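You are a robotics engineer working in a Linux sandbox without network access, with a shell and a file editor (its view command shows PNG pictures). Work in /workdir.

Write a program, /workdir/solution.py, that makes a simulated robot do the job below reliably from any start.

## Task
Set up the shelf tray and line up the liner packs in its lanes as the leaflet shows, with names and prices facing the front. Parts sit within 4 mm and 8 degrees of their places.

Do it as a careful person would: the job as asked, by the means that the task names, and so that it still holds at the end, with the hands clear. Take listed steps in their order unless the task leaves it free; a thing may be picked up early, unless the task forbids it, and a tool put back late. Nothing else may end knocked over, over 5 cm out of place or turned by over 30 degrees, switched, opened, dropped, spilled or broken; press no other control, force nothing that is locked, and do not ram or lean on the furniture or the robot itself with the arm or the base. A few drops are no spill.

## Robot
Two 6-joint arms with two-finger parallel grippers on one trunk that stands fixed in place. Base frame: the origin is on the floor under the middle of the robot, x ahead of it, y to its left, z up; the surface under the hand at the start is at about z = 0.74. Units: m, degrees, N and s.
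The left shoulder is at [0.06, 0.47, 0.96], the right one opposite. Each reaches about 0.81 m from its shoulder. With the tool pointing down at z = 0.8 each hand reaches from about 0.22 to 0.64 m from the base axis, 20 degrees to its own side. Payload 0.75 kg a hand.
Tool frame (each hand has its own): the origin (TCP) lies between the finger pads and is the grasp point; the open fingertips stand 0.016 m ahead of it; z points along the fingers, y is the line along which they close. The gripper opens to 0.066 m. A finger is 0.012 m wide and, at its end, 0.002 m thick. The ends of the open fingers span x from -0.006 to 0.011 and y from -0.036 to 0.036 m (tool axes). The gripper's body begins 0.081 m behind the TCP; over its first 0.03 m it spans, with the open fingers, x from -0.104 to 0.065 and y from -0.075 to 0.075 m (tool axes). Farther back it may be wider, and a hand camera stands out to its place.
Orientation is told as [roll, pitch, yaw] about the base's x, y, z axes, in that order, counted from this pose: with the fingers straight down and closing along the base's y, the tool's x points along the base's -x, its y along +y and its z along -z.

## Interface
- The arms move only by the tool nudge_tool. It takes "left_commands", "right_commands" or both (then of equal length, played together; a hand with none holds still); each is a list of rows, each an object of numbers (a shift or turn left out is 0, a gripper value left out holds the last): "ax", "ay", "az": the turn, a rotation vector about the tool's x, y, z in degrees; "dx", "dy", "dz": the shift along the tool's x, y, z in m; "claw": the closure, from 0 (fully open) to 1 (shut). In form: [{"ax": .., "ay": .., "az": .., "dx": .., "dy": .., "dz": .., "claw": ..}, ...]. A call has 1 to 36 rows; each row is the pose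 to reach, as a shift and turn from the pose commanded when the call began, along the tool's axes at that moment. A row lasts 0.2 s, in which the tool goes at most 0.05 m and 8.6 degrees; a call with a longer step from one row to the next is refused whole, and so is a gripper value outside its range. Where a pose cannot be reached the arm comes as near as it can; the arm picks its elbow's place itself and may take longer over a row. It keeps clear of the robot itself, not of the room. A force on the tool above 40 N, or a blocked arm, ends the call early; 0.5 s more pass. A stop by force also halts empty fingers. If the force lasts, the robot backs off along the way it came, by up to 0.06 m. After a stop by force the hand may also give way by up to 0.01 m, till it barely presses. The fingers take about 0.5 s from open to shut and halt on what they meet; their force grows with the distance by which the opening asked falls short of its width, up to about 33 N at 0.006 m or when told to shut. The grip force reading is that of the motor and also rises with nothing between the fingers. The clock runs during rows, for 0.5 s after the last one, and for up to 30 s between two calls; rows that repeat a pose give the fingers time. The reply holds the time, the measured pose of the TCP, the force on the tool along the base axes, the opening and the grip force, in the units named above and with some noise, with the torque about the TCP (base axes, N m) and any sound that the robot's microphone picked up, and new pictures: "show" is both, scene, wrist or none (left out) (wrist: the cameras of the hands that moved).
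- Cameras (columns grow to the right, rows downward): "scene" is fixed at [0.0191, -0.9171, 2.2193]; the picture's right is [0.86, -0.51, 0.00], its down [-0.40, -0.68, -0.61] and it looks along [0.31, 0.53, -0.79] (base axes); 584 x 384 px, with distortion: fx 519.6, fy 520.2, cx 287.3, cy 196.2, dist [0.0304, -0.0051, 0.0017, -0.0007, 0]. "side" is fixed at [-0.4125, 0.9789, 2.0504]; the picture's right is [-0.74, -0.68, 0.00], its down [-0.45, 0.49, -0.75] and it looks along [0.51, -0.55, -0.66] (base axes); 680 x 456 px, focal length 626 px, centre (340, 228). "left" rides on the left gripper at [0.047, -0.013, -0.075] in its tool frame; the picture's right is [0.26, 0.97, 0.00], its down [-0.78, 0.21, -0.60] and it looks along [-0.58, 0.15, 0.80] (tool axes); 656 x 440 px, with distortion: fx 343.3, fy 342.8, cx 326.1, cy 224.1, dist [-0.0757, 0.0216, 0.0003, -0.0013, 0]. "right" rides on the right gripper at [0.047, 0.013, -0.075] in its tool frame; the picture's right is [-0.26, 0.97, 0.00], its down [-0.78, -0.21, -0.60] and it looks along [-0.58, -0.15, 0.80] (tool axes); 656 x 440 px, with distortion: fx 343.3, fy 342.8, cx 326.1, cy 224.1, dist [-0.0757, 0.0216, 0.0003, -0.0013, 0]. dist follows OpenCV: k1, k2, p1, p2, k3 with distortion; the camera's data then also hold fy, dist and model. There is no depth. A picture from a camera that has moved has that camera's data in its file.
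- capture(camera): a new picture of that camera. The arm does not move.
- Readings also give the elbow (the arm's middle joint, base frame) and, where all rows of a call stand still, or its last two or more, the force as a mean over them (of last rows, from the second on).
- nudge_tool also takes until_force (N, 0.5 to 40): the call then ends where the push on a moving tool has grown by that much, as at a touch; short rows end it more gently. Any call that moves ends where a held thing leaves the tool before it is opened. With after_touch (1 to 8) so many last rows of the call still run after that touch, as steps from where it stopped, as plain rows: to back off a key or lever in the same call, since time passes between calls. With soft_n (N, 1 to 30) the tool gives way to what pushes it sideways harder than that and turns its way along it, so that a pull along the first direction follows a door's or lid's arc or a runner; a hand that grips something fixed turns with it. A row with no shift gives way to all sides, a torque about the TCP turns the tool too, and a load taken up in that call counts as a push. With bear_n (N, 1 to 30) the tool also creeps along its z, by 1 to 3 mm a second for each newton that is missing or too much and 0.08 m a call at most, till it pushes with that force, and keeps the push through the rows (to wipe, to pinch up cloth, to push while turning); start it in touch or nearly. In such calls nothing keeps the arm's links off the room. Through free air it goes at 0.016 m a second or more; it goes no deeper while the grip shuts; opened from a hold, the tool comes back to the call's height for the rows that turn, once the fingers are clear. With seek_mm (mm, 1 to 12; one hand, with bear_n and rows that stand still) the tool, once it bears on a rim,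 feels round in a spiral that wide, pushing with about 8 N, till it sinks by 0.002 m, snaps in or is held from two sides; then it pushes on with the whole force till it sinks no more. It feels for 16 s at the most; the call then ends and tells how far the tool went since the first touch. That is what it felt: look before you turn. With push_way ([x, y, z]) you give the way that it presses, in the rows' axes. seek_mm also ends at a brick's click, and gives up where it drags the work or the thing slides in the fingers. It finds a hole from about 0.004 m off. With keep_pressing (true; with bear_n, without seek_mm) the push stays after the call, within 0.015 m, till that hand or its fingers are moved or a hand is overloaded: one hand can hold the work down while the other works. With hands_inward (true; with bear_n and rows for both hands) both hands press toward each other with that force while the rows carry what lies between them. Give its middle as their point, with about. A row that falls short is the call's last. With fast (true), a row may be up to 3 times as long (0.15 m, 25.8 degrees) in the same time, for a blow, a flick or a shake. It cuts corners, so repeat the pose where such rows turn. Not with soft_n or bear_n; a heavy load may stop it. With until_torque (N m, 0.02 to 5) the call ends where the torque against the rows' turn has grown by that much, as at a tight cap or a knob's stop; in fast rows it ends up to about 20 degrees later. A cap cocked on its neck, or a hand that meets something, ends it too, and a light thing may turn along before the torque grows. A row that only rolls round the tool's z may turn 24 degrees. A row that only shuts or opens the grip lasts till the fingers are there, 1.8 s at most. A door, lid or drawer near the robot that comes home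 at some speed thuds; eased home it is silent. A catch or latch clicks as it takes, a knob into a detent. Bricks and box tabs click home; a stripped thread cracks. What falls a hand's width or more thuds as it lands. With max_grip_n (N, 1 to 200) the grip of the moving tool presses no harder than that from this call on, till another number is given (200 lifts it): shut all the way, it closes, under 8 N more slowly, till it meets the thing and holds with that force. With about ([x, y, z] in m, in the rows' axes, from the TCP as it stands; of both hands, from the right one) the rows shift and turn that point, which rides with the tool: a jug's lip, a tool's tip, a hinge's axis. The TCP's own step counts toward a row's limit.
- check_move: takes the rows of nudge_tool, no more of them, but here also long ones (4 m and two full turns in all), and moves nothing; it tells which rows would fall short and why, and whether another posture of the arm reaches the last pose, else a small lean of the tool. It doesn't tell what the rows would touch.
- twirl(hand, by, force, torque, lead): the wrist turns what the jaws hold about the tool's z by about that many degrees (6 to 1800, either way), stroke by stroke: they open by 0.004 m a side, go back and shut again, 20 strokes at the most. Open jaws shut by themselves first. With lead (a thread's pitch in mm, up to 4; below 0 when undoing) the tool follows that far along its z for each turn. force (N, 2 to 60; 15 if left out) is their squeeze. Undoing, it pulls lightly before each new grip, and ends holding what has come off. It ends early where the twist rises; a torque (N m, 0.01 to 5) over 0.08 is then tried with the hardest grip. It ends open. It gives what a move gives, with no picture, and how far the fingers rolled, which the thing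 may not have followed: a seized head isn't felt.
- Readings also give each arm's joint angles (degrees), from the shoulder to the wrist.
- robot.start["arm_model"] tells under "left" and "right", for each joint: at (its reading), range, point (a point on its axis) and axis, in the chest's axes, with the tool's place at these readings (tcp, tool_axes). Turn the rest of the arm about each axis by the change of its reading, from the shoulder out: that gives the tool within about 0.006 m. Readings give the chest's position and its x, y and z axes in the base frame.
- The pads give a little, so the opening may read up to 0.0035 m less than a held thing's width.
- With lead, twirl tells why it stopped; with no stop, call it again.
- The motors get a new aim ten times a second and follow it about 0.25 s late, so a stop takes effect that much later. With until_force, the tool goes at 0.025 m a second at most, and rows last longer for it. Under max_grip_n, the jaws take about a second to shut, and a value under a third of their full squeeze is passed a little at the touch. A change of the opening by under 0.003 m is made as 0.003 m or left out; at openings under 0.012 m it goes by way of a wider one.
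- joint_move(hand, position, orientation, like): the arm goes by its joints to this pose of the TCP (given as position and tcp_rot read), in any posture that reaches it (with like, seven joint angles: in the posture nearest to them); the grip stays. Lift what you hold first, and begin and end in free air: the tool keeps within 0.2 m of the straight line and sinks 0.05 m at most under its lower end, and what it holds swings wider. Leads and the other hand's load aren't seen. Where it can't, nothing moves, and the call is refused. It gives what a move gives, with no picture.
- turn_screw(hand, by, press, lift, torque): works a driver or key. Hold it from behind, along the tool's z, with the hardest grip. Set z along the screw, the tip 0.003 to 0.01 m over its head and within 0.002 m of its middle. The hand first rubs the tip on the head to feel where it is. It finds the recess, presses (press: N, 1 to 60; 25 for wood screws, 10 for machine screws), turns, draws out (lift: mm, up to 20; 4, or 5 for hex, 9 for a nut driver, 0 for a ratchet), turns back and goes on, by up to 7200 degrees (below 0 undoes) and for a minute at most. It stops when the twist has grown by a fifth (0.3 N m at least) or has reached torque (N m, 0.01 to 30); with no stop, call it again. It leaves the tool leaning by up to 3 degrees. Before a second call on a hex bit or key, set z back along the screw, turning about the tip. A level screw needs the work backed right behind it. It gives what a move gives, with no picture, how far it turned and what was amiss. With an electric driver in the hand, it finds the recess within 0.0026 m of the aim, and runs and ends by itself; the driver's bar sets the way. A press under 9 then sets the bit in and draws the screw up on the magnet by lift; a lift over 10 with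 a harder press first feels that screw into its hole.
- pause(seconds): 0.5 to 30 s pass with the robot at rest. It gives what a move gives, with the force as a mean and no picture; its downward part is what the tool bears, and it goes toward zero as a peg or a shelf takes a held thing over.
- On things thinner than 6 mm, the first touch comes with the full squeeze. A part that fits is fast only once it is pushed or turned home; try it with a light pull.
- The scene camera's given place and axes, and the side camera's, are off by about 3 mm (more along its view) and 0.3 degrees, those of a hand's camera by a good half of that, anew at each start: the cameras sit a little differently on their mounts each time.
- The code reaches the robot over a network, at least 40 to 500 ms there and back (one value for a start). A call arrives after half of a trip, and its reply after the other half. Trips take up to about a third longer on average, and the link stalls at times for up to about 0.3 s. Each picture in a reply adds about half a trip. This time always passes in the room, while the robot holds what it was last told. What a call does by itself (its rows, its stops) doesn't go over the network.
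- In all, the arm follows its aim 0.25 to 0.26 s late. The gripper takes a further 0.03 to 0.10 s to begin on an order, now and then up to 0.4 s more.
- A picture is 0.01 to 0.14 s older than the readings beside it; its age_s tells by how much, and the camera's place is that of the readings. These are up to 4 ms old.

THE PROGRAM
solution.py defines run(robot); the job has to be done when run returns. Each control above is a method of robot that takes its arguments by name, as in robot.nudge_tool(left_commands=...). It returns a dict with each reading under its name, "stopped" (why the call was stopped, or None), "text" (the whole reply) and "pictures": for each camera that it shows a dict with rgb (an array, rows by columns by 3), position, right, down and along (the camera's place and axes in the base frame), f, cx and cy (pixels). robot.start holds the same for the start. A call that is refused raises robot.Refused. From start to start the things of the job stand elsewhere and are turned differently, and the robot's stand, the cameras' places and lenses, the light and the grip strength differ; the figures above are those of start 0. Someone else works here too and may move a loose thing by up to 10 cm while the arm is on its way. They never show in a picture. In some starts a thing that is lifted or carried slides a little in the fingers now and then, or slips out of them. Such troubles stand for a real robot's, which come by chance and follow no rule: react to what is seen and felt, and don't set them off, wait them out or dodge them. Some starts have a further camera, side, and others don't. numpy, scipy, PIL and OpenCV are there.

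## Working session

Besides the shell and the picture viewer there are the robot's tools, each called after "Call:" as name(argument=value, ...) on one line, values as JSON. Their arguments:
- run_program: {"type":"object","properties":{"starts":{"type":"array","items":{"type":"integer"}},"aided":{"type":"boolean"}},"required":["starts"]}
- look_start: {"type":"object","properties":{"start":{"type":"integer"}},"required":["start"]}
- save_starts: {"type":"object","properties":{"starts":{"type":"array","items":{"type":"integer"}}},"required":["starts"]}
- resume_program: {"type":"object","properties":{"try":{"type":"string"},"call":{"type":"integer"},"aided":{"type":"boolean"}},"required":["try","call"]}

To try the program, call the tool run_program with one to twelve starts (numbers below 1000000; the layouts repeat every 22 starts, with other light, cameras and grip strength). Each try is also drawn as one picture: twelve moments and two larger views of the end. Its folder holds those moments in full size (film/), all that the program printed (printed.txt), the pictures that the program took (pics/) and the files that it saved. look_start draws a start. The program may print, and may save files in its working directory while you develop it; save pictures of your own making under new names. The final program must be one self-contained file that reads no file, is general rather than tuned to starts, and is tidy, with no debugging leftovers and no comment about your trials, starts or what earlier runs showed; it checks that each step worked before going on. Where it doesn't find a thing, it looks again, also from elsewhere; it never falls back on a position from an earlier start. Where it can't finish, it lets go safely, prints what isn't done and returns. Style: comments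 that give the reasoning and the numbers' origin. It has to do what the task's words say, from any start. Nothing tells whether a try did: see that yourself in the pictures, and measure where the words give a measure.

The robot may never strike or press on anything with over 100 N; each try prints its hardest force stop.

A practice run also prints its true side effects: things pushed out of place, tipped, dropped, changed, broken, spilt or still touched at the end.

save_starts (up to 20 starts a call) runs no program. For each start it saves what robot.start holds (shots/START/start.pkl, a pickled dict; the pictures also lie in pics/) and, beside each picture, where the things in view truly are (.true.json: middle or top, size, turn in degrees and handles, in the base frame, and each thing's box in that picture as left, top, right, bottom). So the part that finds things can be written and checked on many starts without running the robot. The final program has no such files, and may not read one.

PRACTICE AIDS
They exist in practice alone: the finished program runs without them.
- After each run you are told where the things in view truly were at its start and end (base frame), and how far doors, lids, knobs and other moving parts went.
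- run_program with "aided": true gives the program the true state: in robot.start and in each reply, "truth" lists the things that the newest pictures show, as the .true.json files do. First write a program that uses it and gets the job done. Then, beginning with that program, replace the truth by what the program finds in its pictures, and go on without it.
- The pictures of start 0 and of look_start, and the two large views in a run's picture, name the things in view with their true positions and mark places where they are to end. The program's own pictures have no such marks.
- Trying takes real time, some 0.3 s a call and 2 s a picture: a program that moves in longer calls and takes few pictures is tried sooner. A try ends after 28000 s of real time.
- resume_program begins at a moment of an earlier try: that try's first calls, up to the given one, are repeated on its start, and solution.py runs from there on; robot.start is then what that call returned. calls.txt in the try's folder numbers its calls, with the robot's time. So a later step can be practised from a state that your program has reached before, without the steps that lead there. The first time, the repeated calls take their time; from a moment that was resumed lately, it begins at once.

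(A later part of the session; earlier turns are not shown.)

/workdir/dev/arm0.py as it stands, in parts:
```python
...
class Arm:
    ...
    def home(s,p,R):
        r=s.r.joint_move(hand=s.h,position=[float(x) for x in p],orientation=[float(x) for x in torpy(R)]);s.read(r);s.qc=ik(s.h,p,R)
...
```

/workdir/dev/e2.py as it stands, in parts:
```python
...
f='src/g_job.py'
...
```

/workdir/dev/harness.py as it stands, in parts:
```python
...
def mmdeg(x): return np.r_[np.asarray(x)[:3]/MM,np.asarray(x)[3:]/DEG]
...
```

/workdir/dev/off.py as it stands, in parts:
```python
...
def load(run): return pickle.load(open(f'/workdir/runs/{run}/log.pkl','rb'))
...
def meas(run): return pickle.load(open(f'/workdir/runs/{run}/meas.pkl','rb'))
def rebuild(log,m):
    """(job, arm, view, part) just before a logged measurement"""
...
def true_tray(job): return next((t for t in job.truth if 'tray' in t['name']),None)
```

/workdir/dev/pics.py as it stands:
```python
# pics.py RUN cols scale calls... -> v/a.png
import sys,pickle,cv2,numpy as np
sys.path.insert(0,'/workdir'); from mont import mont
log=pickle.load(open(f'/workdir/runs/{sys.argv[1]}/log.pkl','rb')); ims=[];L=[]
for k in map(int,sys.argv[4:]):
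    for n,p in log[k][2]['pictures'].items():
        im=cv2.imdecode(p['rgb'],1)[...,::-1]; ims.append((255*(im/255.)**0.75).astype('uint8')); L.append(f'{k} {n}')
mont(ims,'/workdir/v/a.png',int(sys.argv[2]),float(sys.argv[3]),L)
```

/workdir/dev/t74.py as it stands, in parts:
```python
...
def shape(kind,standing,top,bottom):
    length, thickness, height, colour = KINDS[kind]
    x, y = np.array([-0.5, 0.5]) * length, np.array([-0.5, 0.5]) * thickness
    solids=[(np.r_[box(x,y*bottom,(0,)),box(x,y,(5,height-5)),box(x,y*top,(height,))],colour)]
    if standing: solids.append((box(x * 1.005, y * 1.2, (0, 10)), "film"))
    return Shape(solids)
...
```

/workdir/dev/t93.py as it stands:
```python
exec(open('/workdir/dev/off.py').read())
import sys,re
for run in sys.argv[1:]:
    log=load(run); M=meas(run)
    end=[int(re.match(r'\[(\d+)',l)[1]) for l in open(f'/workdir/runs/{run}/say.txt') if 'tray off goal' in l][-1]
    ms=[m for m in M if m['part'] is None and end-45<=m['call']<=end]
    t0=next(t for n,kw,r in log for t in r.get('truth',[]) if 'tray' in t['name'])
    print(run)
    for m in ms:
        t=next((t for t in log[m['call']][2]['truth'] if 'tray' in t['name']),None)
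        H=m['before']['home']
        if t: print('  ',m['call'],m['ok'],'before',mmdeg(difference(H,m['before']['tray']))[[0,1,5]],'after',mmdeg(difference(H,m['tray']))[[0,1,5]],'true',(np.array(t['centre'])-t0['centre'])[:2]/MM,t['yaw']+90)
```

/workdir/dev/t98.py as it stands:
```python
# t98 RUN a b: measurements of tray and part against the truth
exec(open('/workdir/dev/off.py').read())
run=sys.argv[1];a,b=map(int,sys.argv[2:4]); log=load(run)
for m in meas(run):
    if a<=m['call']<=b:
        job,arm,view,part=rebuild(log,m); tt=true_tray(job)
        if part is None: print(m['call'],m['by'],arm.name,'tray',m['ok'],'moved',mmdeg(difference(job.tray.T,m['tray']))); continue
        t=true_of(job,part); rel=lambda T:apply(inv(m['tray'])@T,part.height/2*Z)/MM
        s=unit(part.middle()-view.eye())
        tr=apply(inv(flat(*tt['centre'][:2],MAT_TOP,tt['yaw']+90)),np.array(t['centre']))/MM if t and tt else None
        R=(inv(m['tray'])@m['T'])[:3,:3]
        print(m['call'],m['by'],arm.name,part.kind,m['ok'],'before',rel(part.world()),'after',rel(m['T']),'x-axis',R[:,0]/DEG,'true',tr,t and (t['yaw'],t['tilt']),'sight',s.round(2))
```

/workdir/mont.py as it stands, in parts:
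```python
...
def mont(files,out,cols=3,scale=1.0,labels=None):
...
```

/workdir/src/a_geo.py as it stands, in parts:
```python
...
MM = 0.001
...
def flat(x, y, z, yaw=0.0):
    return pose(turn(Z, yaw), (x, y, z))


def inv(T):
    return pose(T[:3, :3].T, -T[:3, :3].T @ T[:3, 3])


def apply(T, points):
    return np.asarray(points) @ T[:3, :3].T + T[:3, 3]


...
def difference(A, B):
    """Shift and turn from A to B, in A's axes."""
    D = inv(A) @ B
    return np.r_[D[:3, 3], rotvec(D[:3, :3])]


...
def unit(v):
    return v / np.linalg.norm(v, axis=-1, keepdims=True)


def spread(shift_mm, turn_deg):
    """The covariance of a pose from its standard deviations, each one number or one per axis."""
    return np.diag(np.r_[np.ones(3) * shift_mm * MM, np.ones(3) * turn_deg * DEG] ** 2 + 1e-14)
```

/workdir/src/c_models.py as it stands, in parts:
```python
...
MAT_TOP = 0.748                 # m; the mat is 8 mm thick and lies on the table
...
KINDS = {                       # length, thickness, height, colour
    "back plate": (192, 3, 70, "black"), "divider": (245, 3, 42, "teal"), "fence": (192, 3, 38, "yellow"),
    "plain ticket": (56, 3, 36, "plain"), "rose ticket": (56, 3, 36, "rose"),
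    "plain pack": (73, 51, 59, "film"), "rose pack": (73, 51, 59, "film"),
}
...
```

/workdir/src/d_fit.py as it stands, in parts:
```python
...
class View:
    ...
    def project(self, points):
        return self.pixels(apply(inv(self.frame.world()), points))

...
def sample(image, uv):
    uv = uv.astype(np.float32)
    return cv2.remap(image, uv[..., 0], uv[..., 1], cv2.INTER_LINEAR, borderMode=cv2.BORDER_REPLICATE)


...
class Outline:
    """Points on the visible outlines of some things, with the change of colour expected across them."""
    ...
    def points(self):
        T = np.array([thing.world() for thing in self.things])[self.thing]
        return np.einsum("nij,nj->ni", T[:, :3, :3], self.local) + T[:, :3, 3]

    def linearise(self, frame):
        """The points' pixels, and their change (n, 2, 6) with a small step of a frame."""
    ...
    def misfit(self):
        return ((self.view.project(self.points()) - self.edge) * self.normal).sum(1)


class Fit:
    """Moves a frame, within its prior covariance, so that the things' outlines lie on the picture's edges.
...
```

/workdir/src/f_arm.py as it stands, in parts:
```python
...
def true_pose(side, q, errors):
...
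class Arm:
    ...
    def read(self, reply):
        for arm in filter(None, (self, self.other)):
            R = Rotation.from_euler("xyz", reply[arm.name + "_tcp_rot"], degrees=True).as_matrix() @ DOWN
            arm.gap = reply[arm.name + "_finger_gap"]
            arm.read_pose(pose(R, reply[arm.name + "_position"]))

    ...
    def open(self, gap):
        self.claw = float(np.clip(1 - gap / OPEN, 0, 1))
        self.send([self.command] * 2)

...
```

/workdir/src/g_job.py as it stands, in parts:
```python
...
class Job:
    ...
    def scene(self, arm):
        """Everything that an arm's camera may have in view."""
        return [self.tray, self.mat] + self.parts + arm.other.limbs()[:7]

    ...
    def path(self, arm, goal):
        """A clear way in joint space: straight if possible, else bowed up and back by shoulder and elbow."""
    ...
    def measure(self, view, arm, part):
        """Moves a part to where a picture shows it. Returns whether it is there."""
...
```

View /workdir/v/a.png

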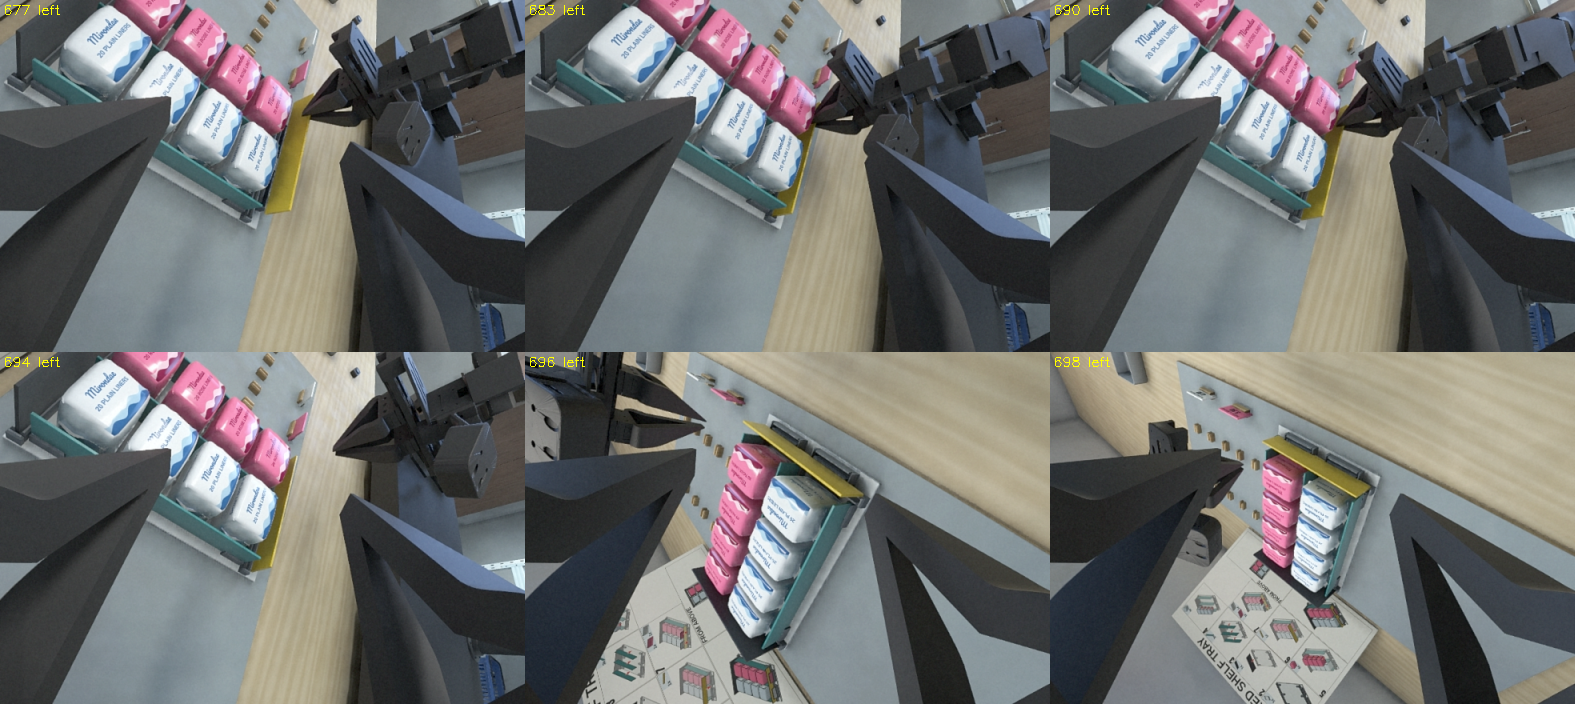

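```bash
cd /workdir && python3 dev/t98.py 041_start63 760 800 | cut -c1-190; python3 dev/pics.py 041_start63 3 0.8 776 780 782 784 786 788
```

```text
762 check_tray left tray True moved [ 0.3 -0.1 -0.  -0.  -0.   0.2]
764 check left tray True moved [-0.4  0.1  0.   0.   0.   0. ]
764 check left plain pack True before [96.2 42.6 34.7] after [95.9 42.  34.7] x-axis [  0.7 -57.3  -0. ] true [95. 42. 36.] (-89.0, 0) sight [ 0.5 -0.  -0.8]
766 check left tray True moved [ 0.   0.1  0.  -0.   0.   0. ]
766 check left plain pack True before [38.1 44.  34.5] after [37.  43.8 35.5] x-axis [  0.2 -57.3   0. ] true [37. 44. 36.] (-90.0, 0) sight [ 0.4 -0.  -0.9]
768 check left tray True moved [-0.1  0.   0.  -0.  -0.  -0. ]
768 check left plain pack True before [-21.2  43.1  34.7] after [-21.3  42.9  34.8] x-axis [  0.7 -57.3  -0. ] true [-21.  43.  36.] (-89.0, 0) sight [ 0.3 -0.  -0.9]
770 check left tray True moved [ 0.2 -0.4 -0.1  0.  -0.  -0. ]
770 check left plain pack True before [-79.8  44.4  34.6] after [-80.7  44.   34.9] x-axis [  0.6 -57.3   0. ] true [-81.  43.  36.] (-89.0, 0) sight [ 0.2 -0.  -1. ]
772 check left tray True moved [-0.1  0.1  0.   0.   0.   0. ]
772 check left rose pack True before [ 96.8 -43.2  34.6] after [ 95.9 -43.   35. ] x-axis [  2.3 -57.3  -0. ] true [ 96. -43.  36.] (-90.0, 0) sight [ 0.4 -0.3 -0.8]
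774 check left tray True moved [-2.   0.3  0.1  0.   0.  -0. ]
774 check left rose pack True before [ 36.8 -45.8  34.5] after [ 39.2 -46.2  34.6] x-axis [  0.3 -57.3  -0. ] true [ 37. -46.  36.] (-89.0, 0) sight [ 0.3 -0.4 -0.9]
776 check left tray True moved [10.  -0.2  0.  -0.   0.  -0.1]
776 check left rose pack True before [-22.1 -44.7  34.3] after [-29.3 -44.7  34.3] x-axis [  0.1 -57.3  -0. ] true [-22. -45.  36.] (-90.0, 0) sight [ 0.4 -0.1 -0.9]
778 check left tray True moved [ 0.5  0.1 -0.  -0.  -0.   0.1]
778 check left rose pack True before [-22.1 -44.7  34.3] after [-30.1 -45.2  34.5] x-axis [  0.  -57.3   0. ] true [-22. -45.  36.] (-90.0, 0) sight [ 0.2 -0.4 -0.9]
780 check left tray False moved [0. 0. 0. 0. 0. 0.]
782 check left tray True moved [ 1.  -0.5  0.  -0.  -0.  -0.1]
782 check left rose pack True before [-81.6 -45.1  34.8] after [-90.5 -45.   34.5] x-axis [  0.3 -57.3   0. ] true [-81. -46.  36.] (-89.0, 0) sight [ 0.2 -0.1 -1. ]
784 check left tray False moved [0. 0. 0. 0. 0. 0.]
786 check left tray False moved [0. 0. 0. 0. 0. 0.]
788 check left tray True moved [-9.1  0.6  0.   0.  -0.   0.1]
788 check left fence True before [-122.8   -0.    24.3] after [-125.4    0.8   24.1] x-axis [ 0.2 57.3 -0.1] true [-128.    0.   32.] (90.0, 1) sight [ 0.3 -0.4 -0.9]
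790 check left tray True moved [-0.3 -0.7  0.1 -0.   0.  -0.1]
790 check left fence True before [-122.8   -0.    24.3] after [-125.8    0.2   24. ] x-axis [-0.  57.3 -0.1] true [-128.    0.   32.] (90.0, 1) sight [ 0.1  0.1 -1. ]
792 check left tray True moved [ 0.   0.3  0.  -0.  -0.   0.1]
792 check left fence True before [-122.8   -0.    24.3] after [-125.8    0.    24. ] x-axis [ 0.2 57.3 -0.1] true [-128.    0.   32.] (90.0, 1) sight [ 0.2 -0.1 -1. ]
794 check left tray True moved [-0.1  0.4 -0.1  0.  -0.  -0.1]
794 check left plain ticket True before [-136.4   44.2   23.1] after [-136.5   43.9   23.1] x-axis [ -0.3 -57.3   0. ] true [-136.   44.   24.] (-90.0, 0) sight [ 0.3 -0.3 -0.9]
796 check left tray True moved [-0.  -0.2 -0.1  0.  -0.  -0.1]
796 check left rose ticket True before [-136.5  -44.    23.3] after [-136.5  -44.3   23.3] x-axis [  0.  -57.3   0.1] true [-136.  -44.   24.] (-90.0, 0) sight [ 0.2 -0.4 -0.9]
800 grasp right rose pack True before [-30.1 -45.2  34.5] after [-21.9 -44.6  34.8] x-axis [  0.1 -57.3   0.1] true [-22. -45.  36.] (-90.0, 0) sight [-0.1  0.1 -1. ]
```

View /workdir/v/a.png

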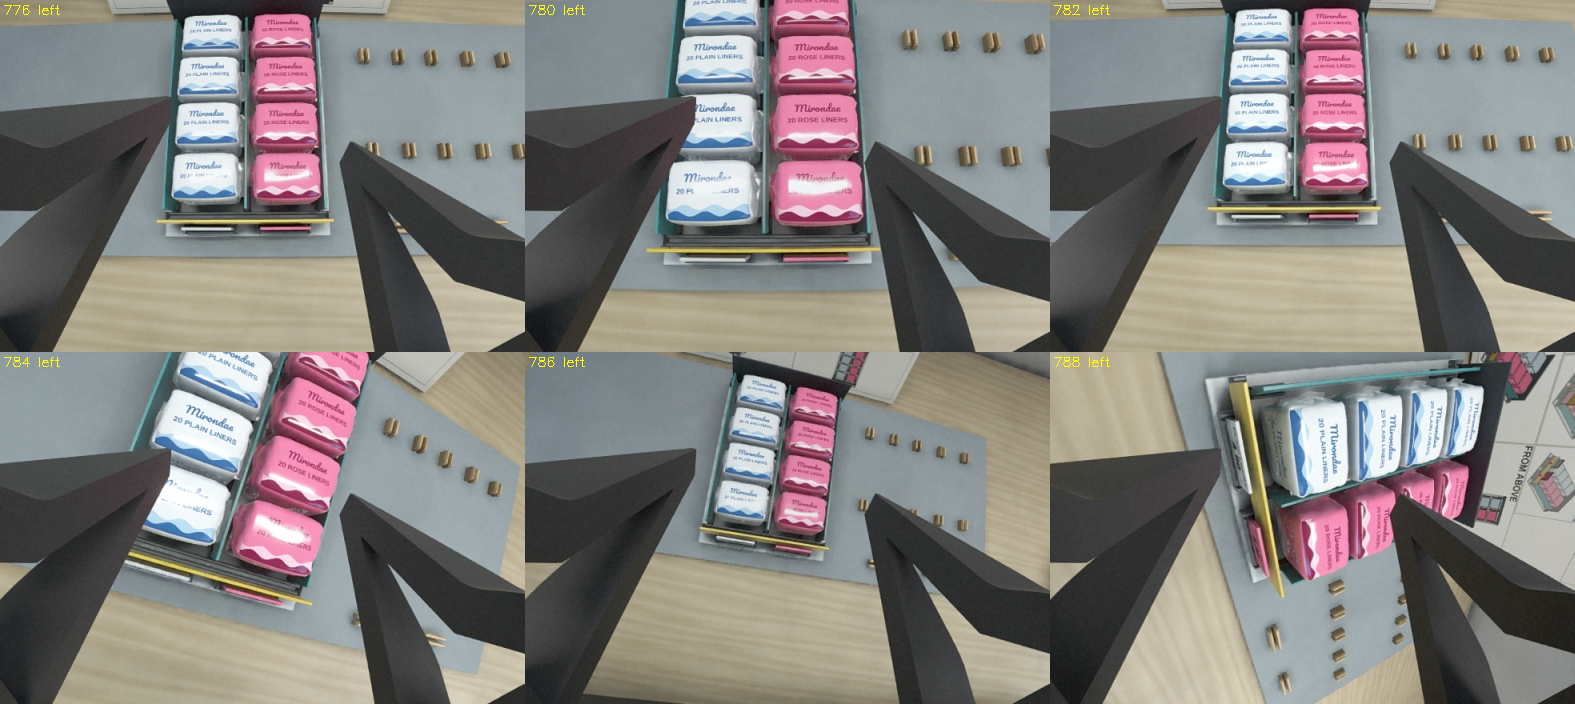

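```bash
cd /workdir && cat > dev/t99.py <<'EOF'
exec(open('/workdir/dev/off.py').read())
import sys,glob,os,collections
n=0;fails=collections.Counter()
for pre in sys.argv[1:]:
  for d in sorted(glob.glob(f'/workdir/runs/{pre}_start*')):
    run=os.path.basename(d); M=meas(run); log=None
    for m in M:
        if m['part'] is not None: continue
        n+=1; fails[m['ok']]+=1
        x=mmdeg(difference(m['before']['tray'],m['tray']))
        if m['ok'] and np.hypot(*x[:2])>4 and m['by']!='check_tray':
            log=log or load(run); job,arm,view,part=rebuild(log,m)
            out=[]
            for mm,dg in ((1,.3),(5,1.5),(40,5)):
                T=job.tray.T; f=Fit(view,[job.tray],job.scene(arm),job.tray,spread((mm,mm,.4),(.1,.1,dg)),.3); job.tray.T=T
                out.append(f'{f.share:.2f}/{f.count} {mmdeg(f.moved)[:2]}')
            ts=[t['centre'][:2] for k in range(max(0,m['call']-30),m['call']+1) for t in log[k][2].get('truth',[]) if 'tray' in t['name']]
            print(run,m['call'],m['by'],arm.name[0],x[[0,1,5]],'true move',(np.array(ts[-1])-ts[0])/MM if ts else None,sum(p is not None for p in m['before']['places']),out)
print(n,fails)
EOF
python3 dev/t99.py 030 031 032 037 040 041 | cut -c1-200
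```

```text
037_start22 851 <genexpr> l [-4.7  0.4  0.2] true move [0. 0.] 13 ['0.58/30 [0.2 0.4]', '0.85/40 [-4.7  0.4]', '0.93/42 [-4.7  0.5]']
037_start40 850 <genexpr> l [-5.8  0.5  0.3] true move [1. 0.] 13 ['0.50/22 [-0.   0.2]', '0.94/34 [-5.8  0.5]', '0.94/31 [-5.9  0.5]']
037_start43 779 <genexpr> l [-5.7  0.8  0.2] true move [6. 1.] 13 ['0.54/21 [-0.1  0.7]', '0.97/35 [-5.7  0.8]', '0.97/37 [-5.8  0.8]']
041_start63 776 check l [10.  -0.2 -0.1] true move [0. 0.] 15 ['0.48/121 [-0.3 -0.2]', '0.70/176 [10.  -0.2]', '0.59/139 [19.3  9.6]']
041_start63 788 check l [-9.1  0.6  0.1] true move [0. 0.] 15 ['0.61/119 [-1.1  0.6]', '0.89/179 [-9.1  0.6]', '0.90/180 [-9.2  0.6]']
6474 Counter({True: 6342, False: 132})
```

```bash
cd /workdir && python3 dev/t93.py 037_start22 037_start40 037_start43 | awk '/start/ {print; next} {a[NR]=$0; print}' | grep -v -E "\[-(12[0-9]|6[0-9]|2[0-9]|1[0-9])\." | cut -c1-140; python3 dev/t98.py 037_start22 836 866 | cut -c1-200
```

```text
037_start22
   792 True before [-118.5    1.3    0.2] after [-118.6    1.3    0.2] true [-118.    2.] 0.0
   794 True before [-118.6    1.3    0.2] after [-118.3    1.2    0.2] true [-118.    2.] 0.0
   800 True before [-118.3    1.2    0.2] after [-118.8    1.1    0.2] true [-118.    2.] 0.0
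   814 True before [-5.7 -1.8 -0.2] after [-5.7 -1.8 -0.2] true [-5. -1.] 0.0
   816 True before [-4.3 -1.7 -0.1] after [-4.2 -1.8 -0.2] true [-4. -1.] 0.0
   818 True before [ 1.1  1.  -0.1] after [ 1.1 -1.2 -0. ] true [ 1. -1.] 0.0
   820 True before [ 1.4 -1.1 -0. ] after [ 1.2 -1.4 -0. ] true [ 2. -1.] 0.0
   822 True before [1.4 1.2 0. ] after [ 1.4 -1.3 -0. ] true [ 2. -1.] 0.0
   824 True before [ 1.2 -0.3  0.1] after [ 1.5 -1.5  0. ] true [ 2. -1.] 0.0
   826 True before [ 1.9 -0.2  0.1] after [ 1.5 -1.3 -0. ] true [ 2. -1.] 0.0
   828 True before [ 1.3  0.6 -0. ] after [ 1.6 -1.1 -0. ] true [ 2. -1.] 0.0
   830 True before [1.7 1.2 0.1] after [ 1.7 -1.  -0. ] true [ 2. -1.] 0.0
   832 True before [1.4 4.9 0.5] after [ 7.7 -1.2 -0. ] true [ 2. -1.] 0.0
   836 True before [ 7.7 -1.2 -0. ] after [ 7.5 -1.1 -0. ] true [ 2. -1.] 0.0
037_start40
   814 True before [-8.5  3.   0.7] after [-8.8  2.9  0.9] true [-8.  4.] 1.0
   816 True before [ 0.1  0.1 -0.2] after [0.3 1.5 0.2] true [1. 2.] 0.0
   818 True before [0.4 1.4 0.1] after [0.6 1.7 0.4] true [1. 2.] 0.0
   820 True before [ 0.4  0.2 -0.2] after [0.6 1.6 0.2] true [1. 2.] 0.0
   822 True before [0.9 1.1 0.1] after [1.  1.8 0.4] true [1. 2.] 0.0
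   824 True before [0.8 0.5 0. ] after [0.9 1.6 0.3] true [1. 2.] 0.0
   826 True before [ 0.7 -3.4 -0.3] after [7.4 1.8 0.4] true [2. 2.] 0.0
   828 True before [ 6.6 -6.7 -1.1] after [7.5 1.9 0.4] true [2. 2.] 0.0
   830 True before [ 7.2 -8.9 -1.1] after [7.5 1.9 0.5] true [2. 2.] 0.0
   832 True before [ 7.  -5.2 -0.9] after [7.4 1.9 0.4] true [2. 2.] 0.0
   836 True before [7.4 1.9 0.4] after [7.6 1.8 0.5] true [2. 2.] 0.0
037_start43
   743 True before [-4.5 -1.1 -0.2] after [-4.6 -1.2 -0.2] true [-5. -1.] 0.0
   745 True before [-3.1 -1.7 -0.2] after [-2.9 -1.5 -0.1] true [-3. -1.] 0.0
   747 True before [-2.7 -1.4 -0.1] after [-2.8 -1.4 -0.1] true [-3. -1.] 0.0
   749 True before [-2.6 -1.4 -0.1] after [-2.6 -1.4 -0.1] true [-3. -1.] 0.0
   751 True before [3.1 0.  0. ] after [ 2.8 -0.3 -0. ] true [3. 0.] 0.0
   753 True before [3.  0.6 0.1] after [ 2.8 -0.2  0. ] true [3. 0.] 0.0
   755 True before [2.7 1.2 0.2] after [2.8 0.1 0.1] true [3. 0.] 0.0
   757 True before [2.7 3.7 0.5] after [2.6 0.9 0.4] true [3. 0.] 0.0
   759 True before [2.7 2.3 0.3] after [3.  0.1 0.1] true [3. 0.] 0.0
   761 True before [2.4 4.8 0.6] after [ 9.3 -0.3 -0. ] true [3. 0.] 0.0
   765 True before [ 9.3 -0.3 -0. ] after [ 9.1 -0.2  0.1] true [3. 0.] 0.0
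836 check_tray right tray True moved [-0.1  0.1  0.1  0.   0.   0. ]
839 check right fence True before [  29.1 -370.3   19. ] after [  29.8 -369.6   19. ] x-axis [57.3  0.2  0. ] true None (0.0, 0) sight [ 0.6  0.5 -0.7]
851 <genexpr> left tray True moved [-4.7  0.4  0.   0.  -0.   0.2]
851 <genexpr> left fence True before [-118.4    2.5   66.7] after [-117.9    2.8   65.7] x-axis [ 0.  57.3 -0.4] true [-117.    3.   66.] (90.0, 6) sight [-0.5 -0.6 -0.6]
857 <genexpr> left tray True moved [ 0.   0.2  0.   0.  -0.  -0. ]
857 <genexpr> left fence True before [-123.4    1.    25.4] after [-123.2    0.7   24.8] x-axis [ 0.1 57.3 -0.2] true [-123.    1.   25.] (90.0, 5) sight [-0.5 -0.6 -0.7]
861 check left tray True moved [ 0.  -0.1 -0.  -0.  -0.   0. ]
861 check left fence True before [-124.     0.    27.4] after [-124.5    0.2   24.4] x-axis [ 0.  57.3 -0. ] true [-122.    1.   25.] (90.0, 4) sight [-0.5 -0.6 -0.7]
865 check right plain ticket True before [-137.4 -309.7   17.9] after [-136.5 -309.4   17.9] x-axis [ -0.2 -57.3   0. ] true None (-90.0, 0) sight [ 0.4  0.3 -0.8]
```

```bash
cd /workdir && cat > dev/t100.py <<'EOF'
exec(open('/workdir/dev/off.py').read())
ims=[]
for run,calls in (('037_start22',(830,832,836)),('037_start40',(826,828,836)),('037_start43',(761,765)),('040_start50',(718,720,724,726,730)),('040_start45',(818,)),('040_start48',(706,)),('041_start63',(774,776,778,782))):
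    log=load(run)
    for m in meas(run):
        if m['part'] is None and m['call'] in calls:
            job,arm,view,part=rebuild(log,m); out=[]; t0=next(t for n,kw,r in log for t in r.get('truth',[]) if 'tray' in t['name']); tt=true_tray(job)
            true=(tt['centre'][0]-t0['centre'][0])/MM if tt else 0
            for dx in (-9,-6,-3,0,3,6,9):
                T=m['tray'].copy(); T[0,3]=job.home[0,3]+(true+dx)*MM; job.tray.T=T
                f=Fit(view,[job.tray],job.scene(arm),job.tray,spread((1,1,.4),(.1,.1,.3)),.0)
                out.append(f'{(job.tray.T[0,3]-job.home[0,3])/MM-true:5.1f}:{f.share:.2f}/{f.count:<3d}')
            print(run[-10:],m['call'],arm.name[0],'got %.1f'%((m['tray'][0,3]-job.home[0,3])/MM-true),' '.join(out))
EOF
python3 dev/t100.py; python3 dev/pics.py 037_start22 2 1 832 836
```

```text
37_start22 830 r got -0.3 -10.4:0.61/94   -5.7:0.59/88   -2.7:0.70/107  -0.3:0.75/113   2.9:0.60/87    5.8:0.74/108   8.0:0.66/93 
37_start22 832 r got 5.7 -10.4:0.62/96   -5.7:0.59/92   -2.7:0.71/109  -0.2:0.75/115   3.2:0.62/89    5.6:0.72/105   8.0:0.68/96 
37_start22 836 r got 5.5 -10.6:0.49/106  -6.0:0.56/119  -2.8:0.60/126  -0.4:0.73/152   5.3:0.75/142   5.6:0.73/138   8.0:0.61/111
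37_start40 826 l got 5.4  -9.0:0.57/63   -5.7:0.61/69   -2.6:0.74/80   -0.8:0.79/82    5.0:0.84/81    5.5:0.86/80    9.0:0.62/60 
37_start40 828 l got 5.5  -8.7:0.57/64   -5.9:0.56/65   -3.3:0.69/77   -0.6:0.77/84    5.1:0.85/83    5.5:0.87/85    9.0:0.61/59 
37_start40 836 l got 5.6  -8.6:0.55/86   -4.1:0.58/90   -1.2:0.82/120  -0.9:0.83/118   5.2:0.76/97    5.6:0.76/95    8.6:0.55/72 
37_start43 761 r got 6.3 -10.0:0.59/85   -5.9:0.52/75   -2.4:0.65/88    0.0:0.79/107   3.2:0.56/72    6.2:0.67/90    7.3:0.67/90 
37_start43 765 r got 6.1 -10.2:0.50/104  -6.9:0.46/98   -0.4:0.85/164  -0.2:0.83/159   4.3:0.54/94    6.1:0.75/128   6.9:0.76/130
40_start50 718 r got -0.0 -10.1:0.61/85   -5.8:0.59/80   -2.5:0.75/98   -0.0:0.79/95    3.0:0.66/79    6.7:0.76/91    8.8:0.71/88 
40_start50 720 r got -2.4 -10.1:0.64/89   -6.0:0.57/77   -2.5:0.77/100   0.0:0.79/95    3.1:0.70/82    6.7:0.76/90    8.9:0.71/88 
40_start50 724 r got -3.7  -9.4:0.56/75   -5.8:0.62/78   -3.4:0.75/95   -0.7:0.75/91    2.9:0.66/80    5.8:0.77/89    8.2:0.72/87 
40_start50 726 r got -3.4  -8.8:0.55/76   -5.7:0.60/77   -3.4:0.77/95   -0.8:0.79/95    2.9:0.69/81    6.0:0.78/93    8.1:0.70/88 
40_start50 730 r got -0.8  -8.6:0.52/101  -5.2:0.46/83   -3.4:0.59/108  -0.7:0.78/139   5.5:0.76/126   5.8:0.75/120   8.0:0.59/94 
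40_start45 818 l got -1.6  -9.5:0.64/94   -6.1:0.63/89   -1.8:0.75/106   0.6:0.74/104   3.4:0.70/94    6.5:0.77/102   8.0:0.68/92 
40_start48 706 r got -2.0  -9.0:0.30/9    -6.0:0.34/12   -2.3:0.90/35   -0.9:0.84/31    3.0:0.38/15    6.0:0.45/20    9.0:0.40/18 
41_start63 774 l got -2.2  -8.9:0.55/45   -6.1:0.57/46   -2.4:0.77/65   -2.1:0.81/67    3.1:0.60/48    6.0:0.58/46    9.1:0.57/48 
41_start63 776 l got 7.9  -7.0:0.60/153  -6.9:0.59/150  -2.4:0.47/119   0.2:0.66/165   1.5:0.53/134   7.8:0.71/177   7.9:0.72/178
41_start63 778 l got 8.3  -7.5:0.53/83   -7.4:0.54/84    0.3:0.82/145   0.4:0.80/144   3.2:0.51/92    8.3:0.64/120   8.4:0.62/118
41_start63 782 l got 9.4  -8.0:0.42/103  -7.6:0.43/107  -2.4:0.51/122   0.2:0.65/154   0.2:0.67/159   9.2:0.67/156   9.4:0.67/156
```

View /workdir/v/a.png

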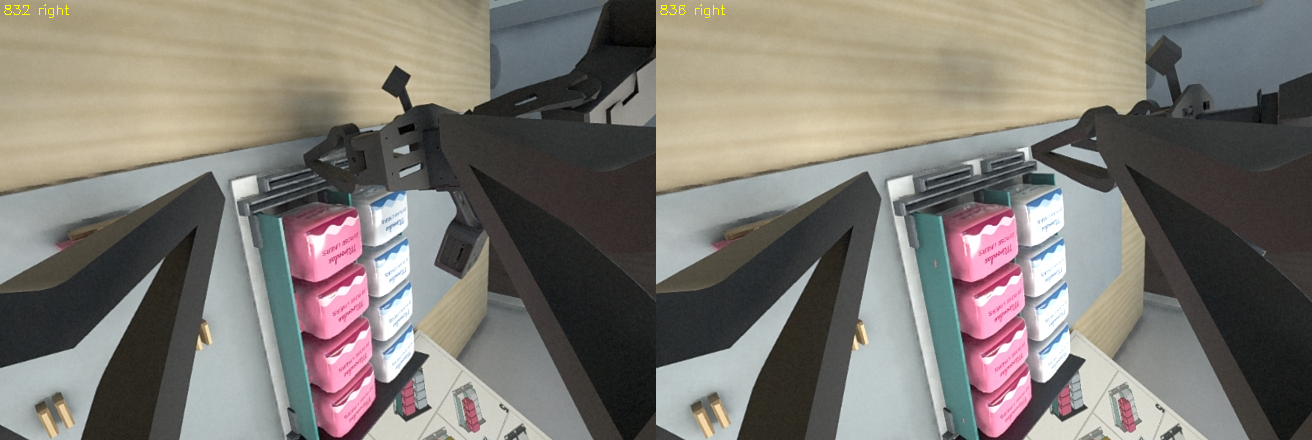

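```bash
cd /workdir && cat > dev/t101.py <<'EOF'
exec(open('/workdir/dev/off.py').read())
import sys,glob,os,collections
D=collections.defaultdict(list)
for pre in sys.argv[1:]:
  for d in sorted(glob.glob(f'/workdir/runs/{pre}_start*')):
    run=os.path.basename(d); M=meas(run); log=load(run)
    for m in M:
        if m['part'] is None or not m['ok']: continue
        b=m['before']; kind,T,tag,_=b['parts'][m['part']]; npl=sum(p is not None for p in b['places'])
        k=max(k for k in range(m['call']+1) if log[k][0]=='capture'); truth=log[k][2]['truth']
        tt=next((t for t in truth if 'tray' in t['name']),None)
        if not tt or tag is None: continue
        c=apply(inv(m['tray'])@m['T'],KINDS[kind][2]*MM/2*Z); TT=inv(flat(*tt['centre'][:2],MAT_TOP,tt['yaw']+90))
        L=[apply(TT,np.array(t['centre'])) for t in truth if kind.split()[-1] in t['name']]
        if not L: continue
        e=min((c-l for l in L),key=np.linalg.norm)/MM
        if np.linalg.norm(e)>15: continue
        a=b['arms'][m['arm']]; eye=apply(true_pose(1-2*m['arm'],a['q'],a['errors']),a['mount'][:3,3]); s=unit(apply(m['T'],.02*Z)-eye)
        held=tag in(0,1)
        if kind.endswith('pack'): key=('pack',m['by'],'full' if npl>=13 else 'held' if held else 'filling')
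        else: key=(kind.split()[-1],'held' if held else 'in','front' if s[0]>0 else 'behind') if kind!='divider' else (kind,held)
        D[key].append((e,run,m['call']))
for k in sorted(D,key=str):
    A=np.array([v[0] for v in D[k]]); w=np.argsort(-np.abs(A[:,0]))[:3]
    print(k,len(A),'mean',A.mean(0),'sd',A.std(0),'|x|>2: %d'%(np.abs(A[:,0])>2).sum(),[(D[k][i][1][:3]+D[k][i][1][9:],D[k][i][2],round(float(A[i,0]),1)) for i in w])
EOF
python3 dev/t101.py 030 031 032 037 040 041 | cut -c1-220
```

```text
('divider', False) 465 mean [ 0.3 -0.5 -0.5] sd [0.7 0.8 0.5] |x|>2: 4 [('04050', 251, -2.0), ('04047', 213, 2.0), ('03230', 259, -2.0)]
('divider', True) 534 mean [ 0.3 -0.2 -0.1] sd [0.8 0.8 0.9] |x|>2: 7 [('03236', 190, -2.6), ('03227', 231, -2.4), ('04157', 176, -2.3)]
('fence', 'held', 'behind') 87 mean [-0.   0.3 -0.4] sd [0.7 0.7 0.6] |x|>2: 3 [('04163', 690, 3.1), ('04163', 677, 2.2), ('04163', 683, 2.2)]
('fence', 'held', 'front') 29 mean [-0.5  0.8  0.6] sd [0.5 1.1 1.2] |x|>2: 0 [('03232', 688, -1.6), ('03117', 913, -1.6), ('04157', 796, -1.3)]
('fence', 'in', 'behind') 44 mean [-1.5 -0.3 -0.4] sd [0.5 0.6 0.9] |x|>2: 8 [('03015', 694, -2.6), ('03722', 861, -2.5), ('03236', 659, -2.3)]
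('fence', 'in', 'front') 86 mean [ 0.1  0.3 -1.1] sd [1.1 0.7 1.8] |x|>2: 7 [('04163', 698, 6.2), ('04163', 696, 3.2), ('04163', 837, 2.8)]
('pack', 'check', 'filling') 1711 mean [ 0.2  0.3 -1. ] sd [0.7 0.6 0.5] |x|>2: 19 [('04157', 719, -3.7), ('04157', 730, -3.6), ('03014', 727, -3.5)]
('pack', 'check', 'full') 482 mean [ 0.2  0.4 -1.2] sd [0.9 0.5 0.4] |x|>2: 5 [('04163', 782, -9.5), ('04163', 778, -8.1), ('04163', 776, -7.3)]
('pack', 'grasp', 'filling') 178 mean [-0.1  0.3 -1. ] sd [0.6 0.8 0.5] |x|>2: 2 [('03722', 746, -2.3), ('03722', 750, -2.1), ('03744', 682, -1.7)]
('pack', 'grasp', 'full') 16 mean [ 0.1  0.4 -1.4] sd [0.4 0.5 0.2] |x|>2: 0 [('04163', 826, -0.8), ('04163', 822, -0.7), ('03236', 861, 0.5)]
('pack', 'put', 'held') 396 mean [ 0.6 -0.1 -0.5] sd [1.  1.3 1. ] |x|>2: 30 [('03010', 671, -3.6), ('03743', 407, 3.0), ('04049', 400, 2.9)]
('plate', 'held', 'behind') 104 mean [-0.5  0.  -0.4] sd [0.9 0.8 2.3] |x|>2: 3 [('04161', 130, -3.6), ('03228', 101, -2.2), ('03234', 111, -2.0)]
('plate', 'in', 'behind') 176 mean [-0.6 -0.2 -0.6] sd [0.7 0.7 1. ] |x|>2: 3 [('03121', 116, -3.7), ('03121', 114, -2.3), ('04157', 130, -2.1)]
('plate', 'in', 'front') 68 mean [-0.2 -0.3 -0.6] sd [0.6 1.1 0.8] |x|>2: 0 [('04056', 119, -1.6), ('04157', 136, -1.5), ('04162', 129, -1.5)]
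('ticket', 'held', 'front') 175 mean [-0.1 -0.1  0.6] sd [0.6 1.  1. ] |x|>2: 2 [('04045', 890, -2.5), ('04157', 879, 2.0), ('03225', 848, -1.8)]
('ticket', 'in', 'behind') 1 mean [ 0.1 -0.3 -0.7] sd [0. 0. 0.] |x|>2: 0 [('03228', 735, 0.1)]
('ticket', 'in', 'front') 393 mean [-0.2 -0.2 -0.6] sd [0.7 0.8 0.4] |x|>2: 9 [('04048', 951, -3.1), ('04048', 921, -3.1), ('04048', 891, -3.0)]
```

```bash
cd /workdir && cat > dev/t102.py <<'EOF'
exec(open('/workdir/dev/off.py').read())
_m=Outline.measure
def m2(self,reach):
    _m(self,reach)
    uv=self.view.project(self.points()); line=uv[:,None]+np.array([-1.5,1.5])[:,None]*self.normal[:,None]
    rgb=sample(self.view.rgb,line)
    self.strength=(np.log((rgb[:,1]+10)/(rgb[:,0]+10))*self.contrast).sum(1)/(self.contrast**2).sum(1)
Outline.measure=m2
ims=[]
for run,calls in (('037_start22',(830,836)),('037_start40',(826,836)),('037_start43',(761,765)),('040_start50',(720,724,730)),('040_start45',(818,)),('040_start48',(706,891)),('041_start63',(663,677,690,696,774,776,778,782)),('041_start57',(719,730,879)),('040_start45',(890,))):
    log=load(run)
    for m in meas(run):
        if m['part'] is None and m['call'] in calls:
            job,arm,view,part=rebuild(log,m); out=[]; t0=next(t for n,kw,r in log for t in r.get('truth',[]) if 'tray' in t['name']); tt=true_tray(job)
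            true=(tt['centre'][0]-t0['centre'][0])/MM if tt else 0
            for dx in (-6,-3,0,3,6,9):
                T=m['tray'].copy(); T[0,3]=job.home[0,3]+(true+dx)*MM; job.tray.T=T
                f=Fit(view,[job.tray],job.scene(arm),job.tray,spread((1,1,.4),(.1,.1,.3)),.0)
                o=f.outline; o.measure(2)
                uv,J=o.linearise(job.tray); w=np.abs((o.normal*J[:,:,0]).sum(1))/np.linalg.norm(J[:,:,0],axis=1)>.5
                out.append(f'{(job.tray.T[0,3]-job.home[0,3])/MM-true:5.1f}:{f.share:.2f}/{np.clip(o.strength,-.15,.6)[w].mean():.2f}/{w.sum():<3d}')
            print(run[-10:],m['call'],arm.name[0],'got %4.1f'%((m['tray'][0,3]-job.home[0,3])/MM-true),' '.join(out))
EOF
python3 dev/t102.py
```

```text
37_start22 830 r got -0.3  -5.7:0.59/0.04/62   -2.7:0.70/0.20/64   -0.3:0.75/0.18/64    2.9:0.60/-0.01/59    5.8:0.74/0.30/58    8.0:0.66/0.11/55 
37_start22 836 r got  5.5  -6.0:0.56/0.01/115  -2.8:0.60/0.15/110  -0.4:0.73/0.23/108   5.3:0.75/0.31/92    5.6:0.73/0.32/95    8.0:0.61/0.10/88 
37_start40 826 l got  5.4  -5.7:0.61/0.00/47   -2.6:0.74/0.21/41   -0.8:0.79/0.20/41    5.0:0.84/0.37/33    5.5:0.86/0.43/28    9.0:0.62/-0.01/35 
37_start40 836 l got  5.6  -4.1:0.58/0.11/78   -1.2:0.82/0.28/72   -0.9:0.83/0.29/70    5.2:0.76/0.39/55    5.6:0.76/0.38/54    8.6:0.55/0.07/57 
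37_start43 761 r got  6.3  -5.9:0.52/-0.04/60   -2.4:0.65/0.18/52    0.0:0.79/0.24/51    3.2:0.56/-0.01/47    6.2:0.67/0.31/51    7.3:0.67/0.29/50 
37_start43 765 r got  6.1  -6.9:0.46/-0.03/113  -0.4:0.85/0.31/96   -0.2:0.83/0.31/95    4.3:0.54/0.16/82    6.1:0.75/0.34/78    6.9:0.76/0.33/78 
40_start50 720 r got -2.4  -6.0:0.57/-0.02/51   -2.5:0.77/0.29/47    0.0:0.79/0.13/39    3.1:0.70/-0.07/35    6.7:0.76/0.24/40    8.9:0.71/0.20/43 
40_start50 724 r got -3.7  -5.8:0.62/0.02/43   -3.4:0.75/0.29/43   -0.7:0.75/0.13/39    2.9:0.66/-0.05/40    5.8:0.77/0.25/36    8.2:0.72/0.17/42 
40_start50 730 r got -0.8  -5.2:0.46/0.04/92   -3.4:0.59/0.15/94   -0.7:0.78/0.19/87    5.5:0.76/0.28/76    5.8:0.75/0.27/74    8.0:0.59/0.13/71 
40_start45 818 l got -1.6  -6.1:0.63/-0.03/55   -1.8:0.75/0.23/55    0.6:0.74/0.12/57    3.4:0.70/0.09/49    6.5:0.77/0.30/48    8.0:0.68/0.24/49 
40_start48 706 r got -2.0  -6.0:0.34/0.01/21   -2.3:0.90/0.48/24   -0.9:0.84/0.44/20    3.0:0.38/-0.01/22    6.0:0.45/0.02/23    9.0:0.40/0.01/22 
40_start48 891 l got  0.5  -6.8:0.78/0.28/63    0.4:0.97/0.37/72    0.5:0.99/0.37/70    0.6:0.98/0.38/74    5.3:0.76/0.32/73    6.7:0.61/0.09/73 
41_start63 663 l got -2.7  -6.6:0.62/0.00/48   -2.8:0.69/0.28/45   -0.0:0.82/0.32/49    3.1:0.56/-0.05/47    6.8:0.73/0.28/47    7.4:0.71/0.34/47 
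41_start63 677 l got -2.8  -5.9:0.65/0.01/21   -2.8:0.67/0.07/21    0.0:0.94/0.49/21    2.5:0.81/0.29/21    6.1:0.66/0.07/22    9.1:0.59/0.09/28 
41_start63 690 l got -2.7  -6.1:0.74/0.07/17   -3.2:0.67/0.05/16    0.4:0.98/0.49/13    3.0:0.75/0.12/14    6.2:0.68/0.02/16    9.1:0.65/0.04/17 
41_start63 696 l got -0.8  -7.0:0.63/0.11/54   -0.9:0.89/0.40/51   -0.7:0.86/0.39/50    3.3:0.49/0.09/49    6.0:0.70/0.34/50    9.2:0.40/-0.04/50 
41_start63 774 l got -2.2  -6.1:0.57/-0.05/24   -2.4:0.77/0.37/24   -2.1:0.81/0.36/24    3.1:0.60/-0.09/21    6.0:0.58/-0.05/22    9.1:0.57/-0.08/24 
41_start63 776 l got  7.9  -6.9:0.59/0.08/165  -2.4:0.47/-0.02/163   0.2:0.66/0.26/161   1.5:0.53/0.24/163   7.8:0.71/0.37/164   7.9:0.72/0.38/163
41_start63 778 l got  8.3  -7.4:0.54/0.10/79    0.3:0.82/0.38/95    0.4:0.80/0.37/96    3.2:0.51/0.12/99    8.3:0.64/0.26/107   8.4:0.62/0.26/106
41_start63 782 l got  9.4  -7.6:0.43/0.02/162  -2.4:0.51/0.03/151   0.2:0.65/0.25/149   0.2:0.67/0.25/149   9.2:0.67/0.35/145   9.4:0.67/0.34/149
41_start57 719 l got  3.0  -4.1:0.44/0.17/208  -4.1:0.43/0.18/207   3.0:0.68/0.29/216   3.0:0.69/0.30/216   3.0:0.69/0.29/216  10.6:0.65/0.37/218
41_start57 730 l got  2.7  -4.3:0.52/0.18/172  -4.2:0.52/0.19/173   2.6:0.72/0.28/207   2.7:0.69/0.28/209   2.7:0.70/0.29/204  10.4:0.67/0.39/217
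41_start57 879 l got -1.0  -6.5:0.57/0.15/58   -1.5:0.83/0.35/65   -1.1:0.87/0.37/64    3.0:0.44/0.04/55    6.2:0.44/0.08/56    7.9:0.48/0.12/57 
40_start45 890 l got  0.7  -6.1:0.39/0.00/31   -1.5:0.65/0.43/34    0.6:0.82/0.52/34    1.4:0.88/0.53/29    5.8:0.36/0.01/31    9.0:0.50/0.07/32 
```

```bash
cd /workdir && cat > dev/t103.py <<'EOF'
# t103 run:call ... draws the tray fit
exec(open('/workdir/dev/off.py').read())
sys.path.insert(0,'/workdir'); from mont import mont
ims=[];L=[]
for a in sys.argv[1:]:
    run,call=a.split(':'); log=load(run)
    m=next(m for m in meas(run) if m['part'] is None and m['call']==int(call))
    job,arm,view,part=rebuild(log,m); job.tray.T=m['tray']
    f=Fit(view,[job.tray],job.scene(arm),job.tray,spread((1,1,.4),(.1,.1,.3)),.0); o=f.outline
    im=cv2.resize((255*(np.clip(view.rgb,0,255)/255.)**0.7).astype('uint8'),None,fx=3,fy=3,interpolation=cv2.INTER_CUBIC)
    mis=o.misfit(); uv=view.project(o.points())
    for i,p in enumerate(uv): cv2.circle(im,tuple(np.round((p*3+1)*16).astype(int)),24,(0,255,0) if abs(mis[i])<1.2 and o.clarity[i]>.3 else (255,0,0),-1,cv2.LINE_AA,4)
    c=(view.project(apply(job.tray.T,np.array([[-.13,0,.01]])))[0]*3).astype(int); x=np.clip(c[0]-450,0,im.shape[1]-900); y=np.clip(c[1]-300,0,im.shape[0]-600)
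    ims.append(im[y:y+600,x:x+900]); L.append(f'{a} {f.share:.2f}')
mont(ims,'/workdir/v/a.png',2,1.0,L)
EOF
python3 dev/t103.py 041_start57:719 041_start57:730 037_start22:836 040_start50:730; python3 dev/t98.py 041_start57 712 752 | cut -c1-170
```

```text
719 check left tray True moved [ 2.9  0.3  0.  -0.   0.  -0. ]
719 check left rose pack True before [-82.9 -44.   35. ] after [-84.7 -44.1  35. ] x-axis [ -1.1 -57.3   0. ] true [-81. -46.  36.] (-90.0, 0) sight [ 0.1 -0.3 -0.9]
730 check left tray True moved [-0.3  0.   0.1 -0.   0.   0. ]
730 check left rose pack True before [-79.9 -44.1  35. ] after [-80.6 -44.4  34.2] x-axis [ -0.1 -57.3  -0.3] true [-77. -46.  36.] (-89.0, 0) sight [ 0.1 -0.3 -0.9]
732 check_tray left tray True moved [-1.3  0.7  0.1  0.   0.   0. ]
734 check left tray True moved [-1.4 -0.8  0.1  0.   0.  -0. ]
734 check left plain pack True before [97.4 43.6 34.9] after [97.4 43.7 34.8] x-axis [  0.2 -57.3   0.2] true [97. 43. 36.] (-89.0, 0) sight [ 0.3  0.1 -0.9]
736 check left tray True moved [ 0.7  0.2 -0.  -0.  -0.   0. ]
736 check left plain pack True before [37.3 43.4 35.5] after [36.8 43.3 34.6] x-axis [ -0.3 -57.3   0.2] true [37. 42. 36.] (-90.0, 0) sight [ 0.2  0.1 -1. ]
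738 check left tray True moved [-0.7  0.5  0.1  0.   0.   0. ]
738 check left plain pack True before [-22.6  44.   35.7] after [-23.1  43.7  35. ] x-axis [ -0.6 -57.3   0.1] true [-23.  43.  36.] (-90.0, 0) sight [-0.1  0.1 -1. ]
740 check left tray True moved [ 0.1 -0.3 -0.2  0.  -0.  -0. ]
740 check left plain pack True before [-80.1  43.1  35.5] after [-80.3  43.3  35.2] x-axis [ -0.3 -57.3   0.2] true [-80.  42.  36.] (-89.0, 0) sight [-0.1  0.1 -1. ]
743 check left tray True moved [-0.3 -0.4  0.  -0.   0.   0.1]
743 check left rose pack True before [ 98.8 -44.4  35.3] after [ 98.2 -45.7  35.2] x-axis [ -0.5 -57.3   0.1] true [ 99. -45.  36.] (-90.0, 0) sight [ 0.3 -0.1 -0.9]
745 check left tray True moved [ 0.  -0.1 -0.  -0.  -0.   0.1]
745 check left rose pack True before [ 37.1 -45.   35.2] after [ 36.4 -46.3  35.1] x-axis [ -0.3 -57.3   0.2] true [ 38. -46.  36.] (-90.0, 0) sight [ 0.2 -0.1 -1. ]
747 check left tray True moved [-0.9 -0.4 -0.1 -0.  -0.  -0.2]
747 check left rose pack True before [-21.3 -43.6  35.3] after [-21.3 -43.6  35.3] x-axis [ -0.3 -57.3   0.1] true [-21. -45.  36.] (-90.0, 0) sight [ 0.3  0.1 -1. ]
749 check left tray True moved [ 0.1 -0.3  0.   0.   0.   0.1]
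749 check left rose pack True before [-80.6 -44.4  34.2] after [-78.2 -44.4  35.3] x-axis [ -0.3 -57.3   0.1] true [-77. -46.  36.] (-89.0, 0) sight [-0.  -0.1 -1. ]
```

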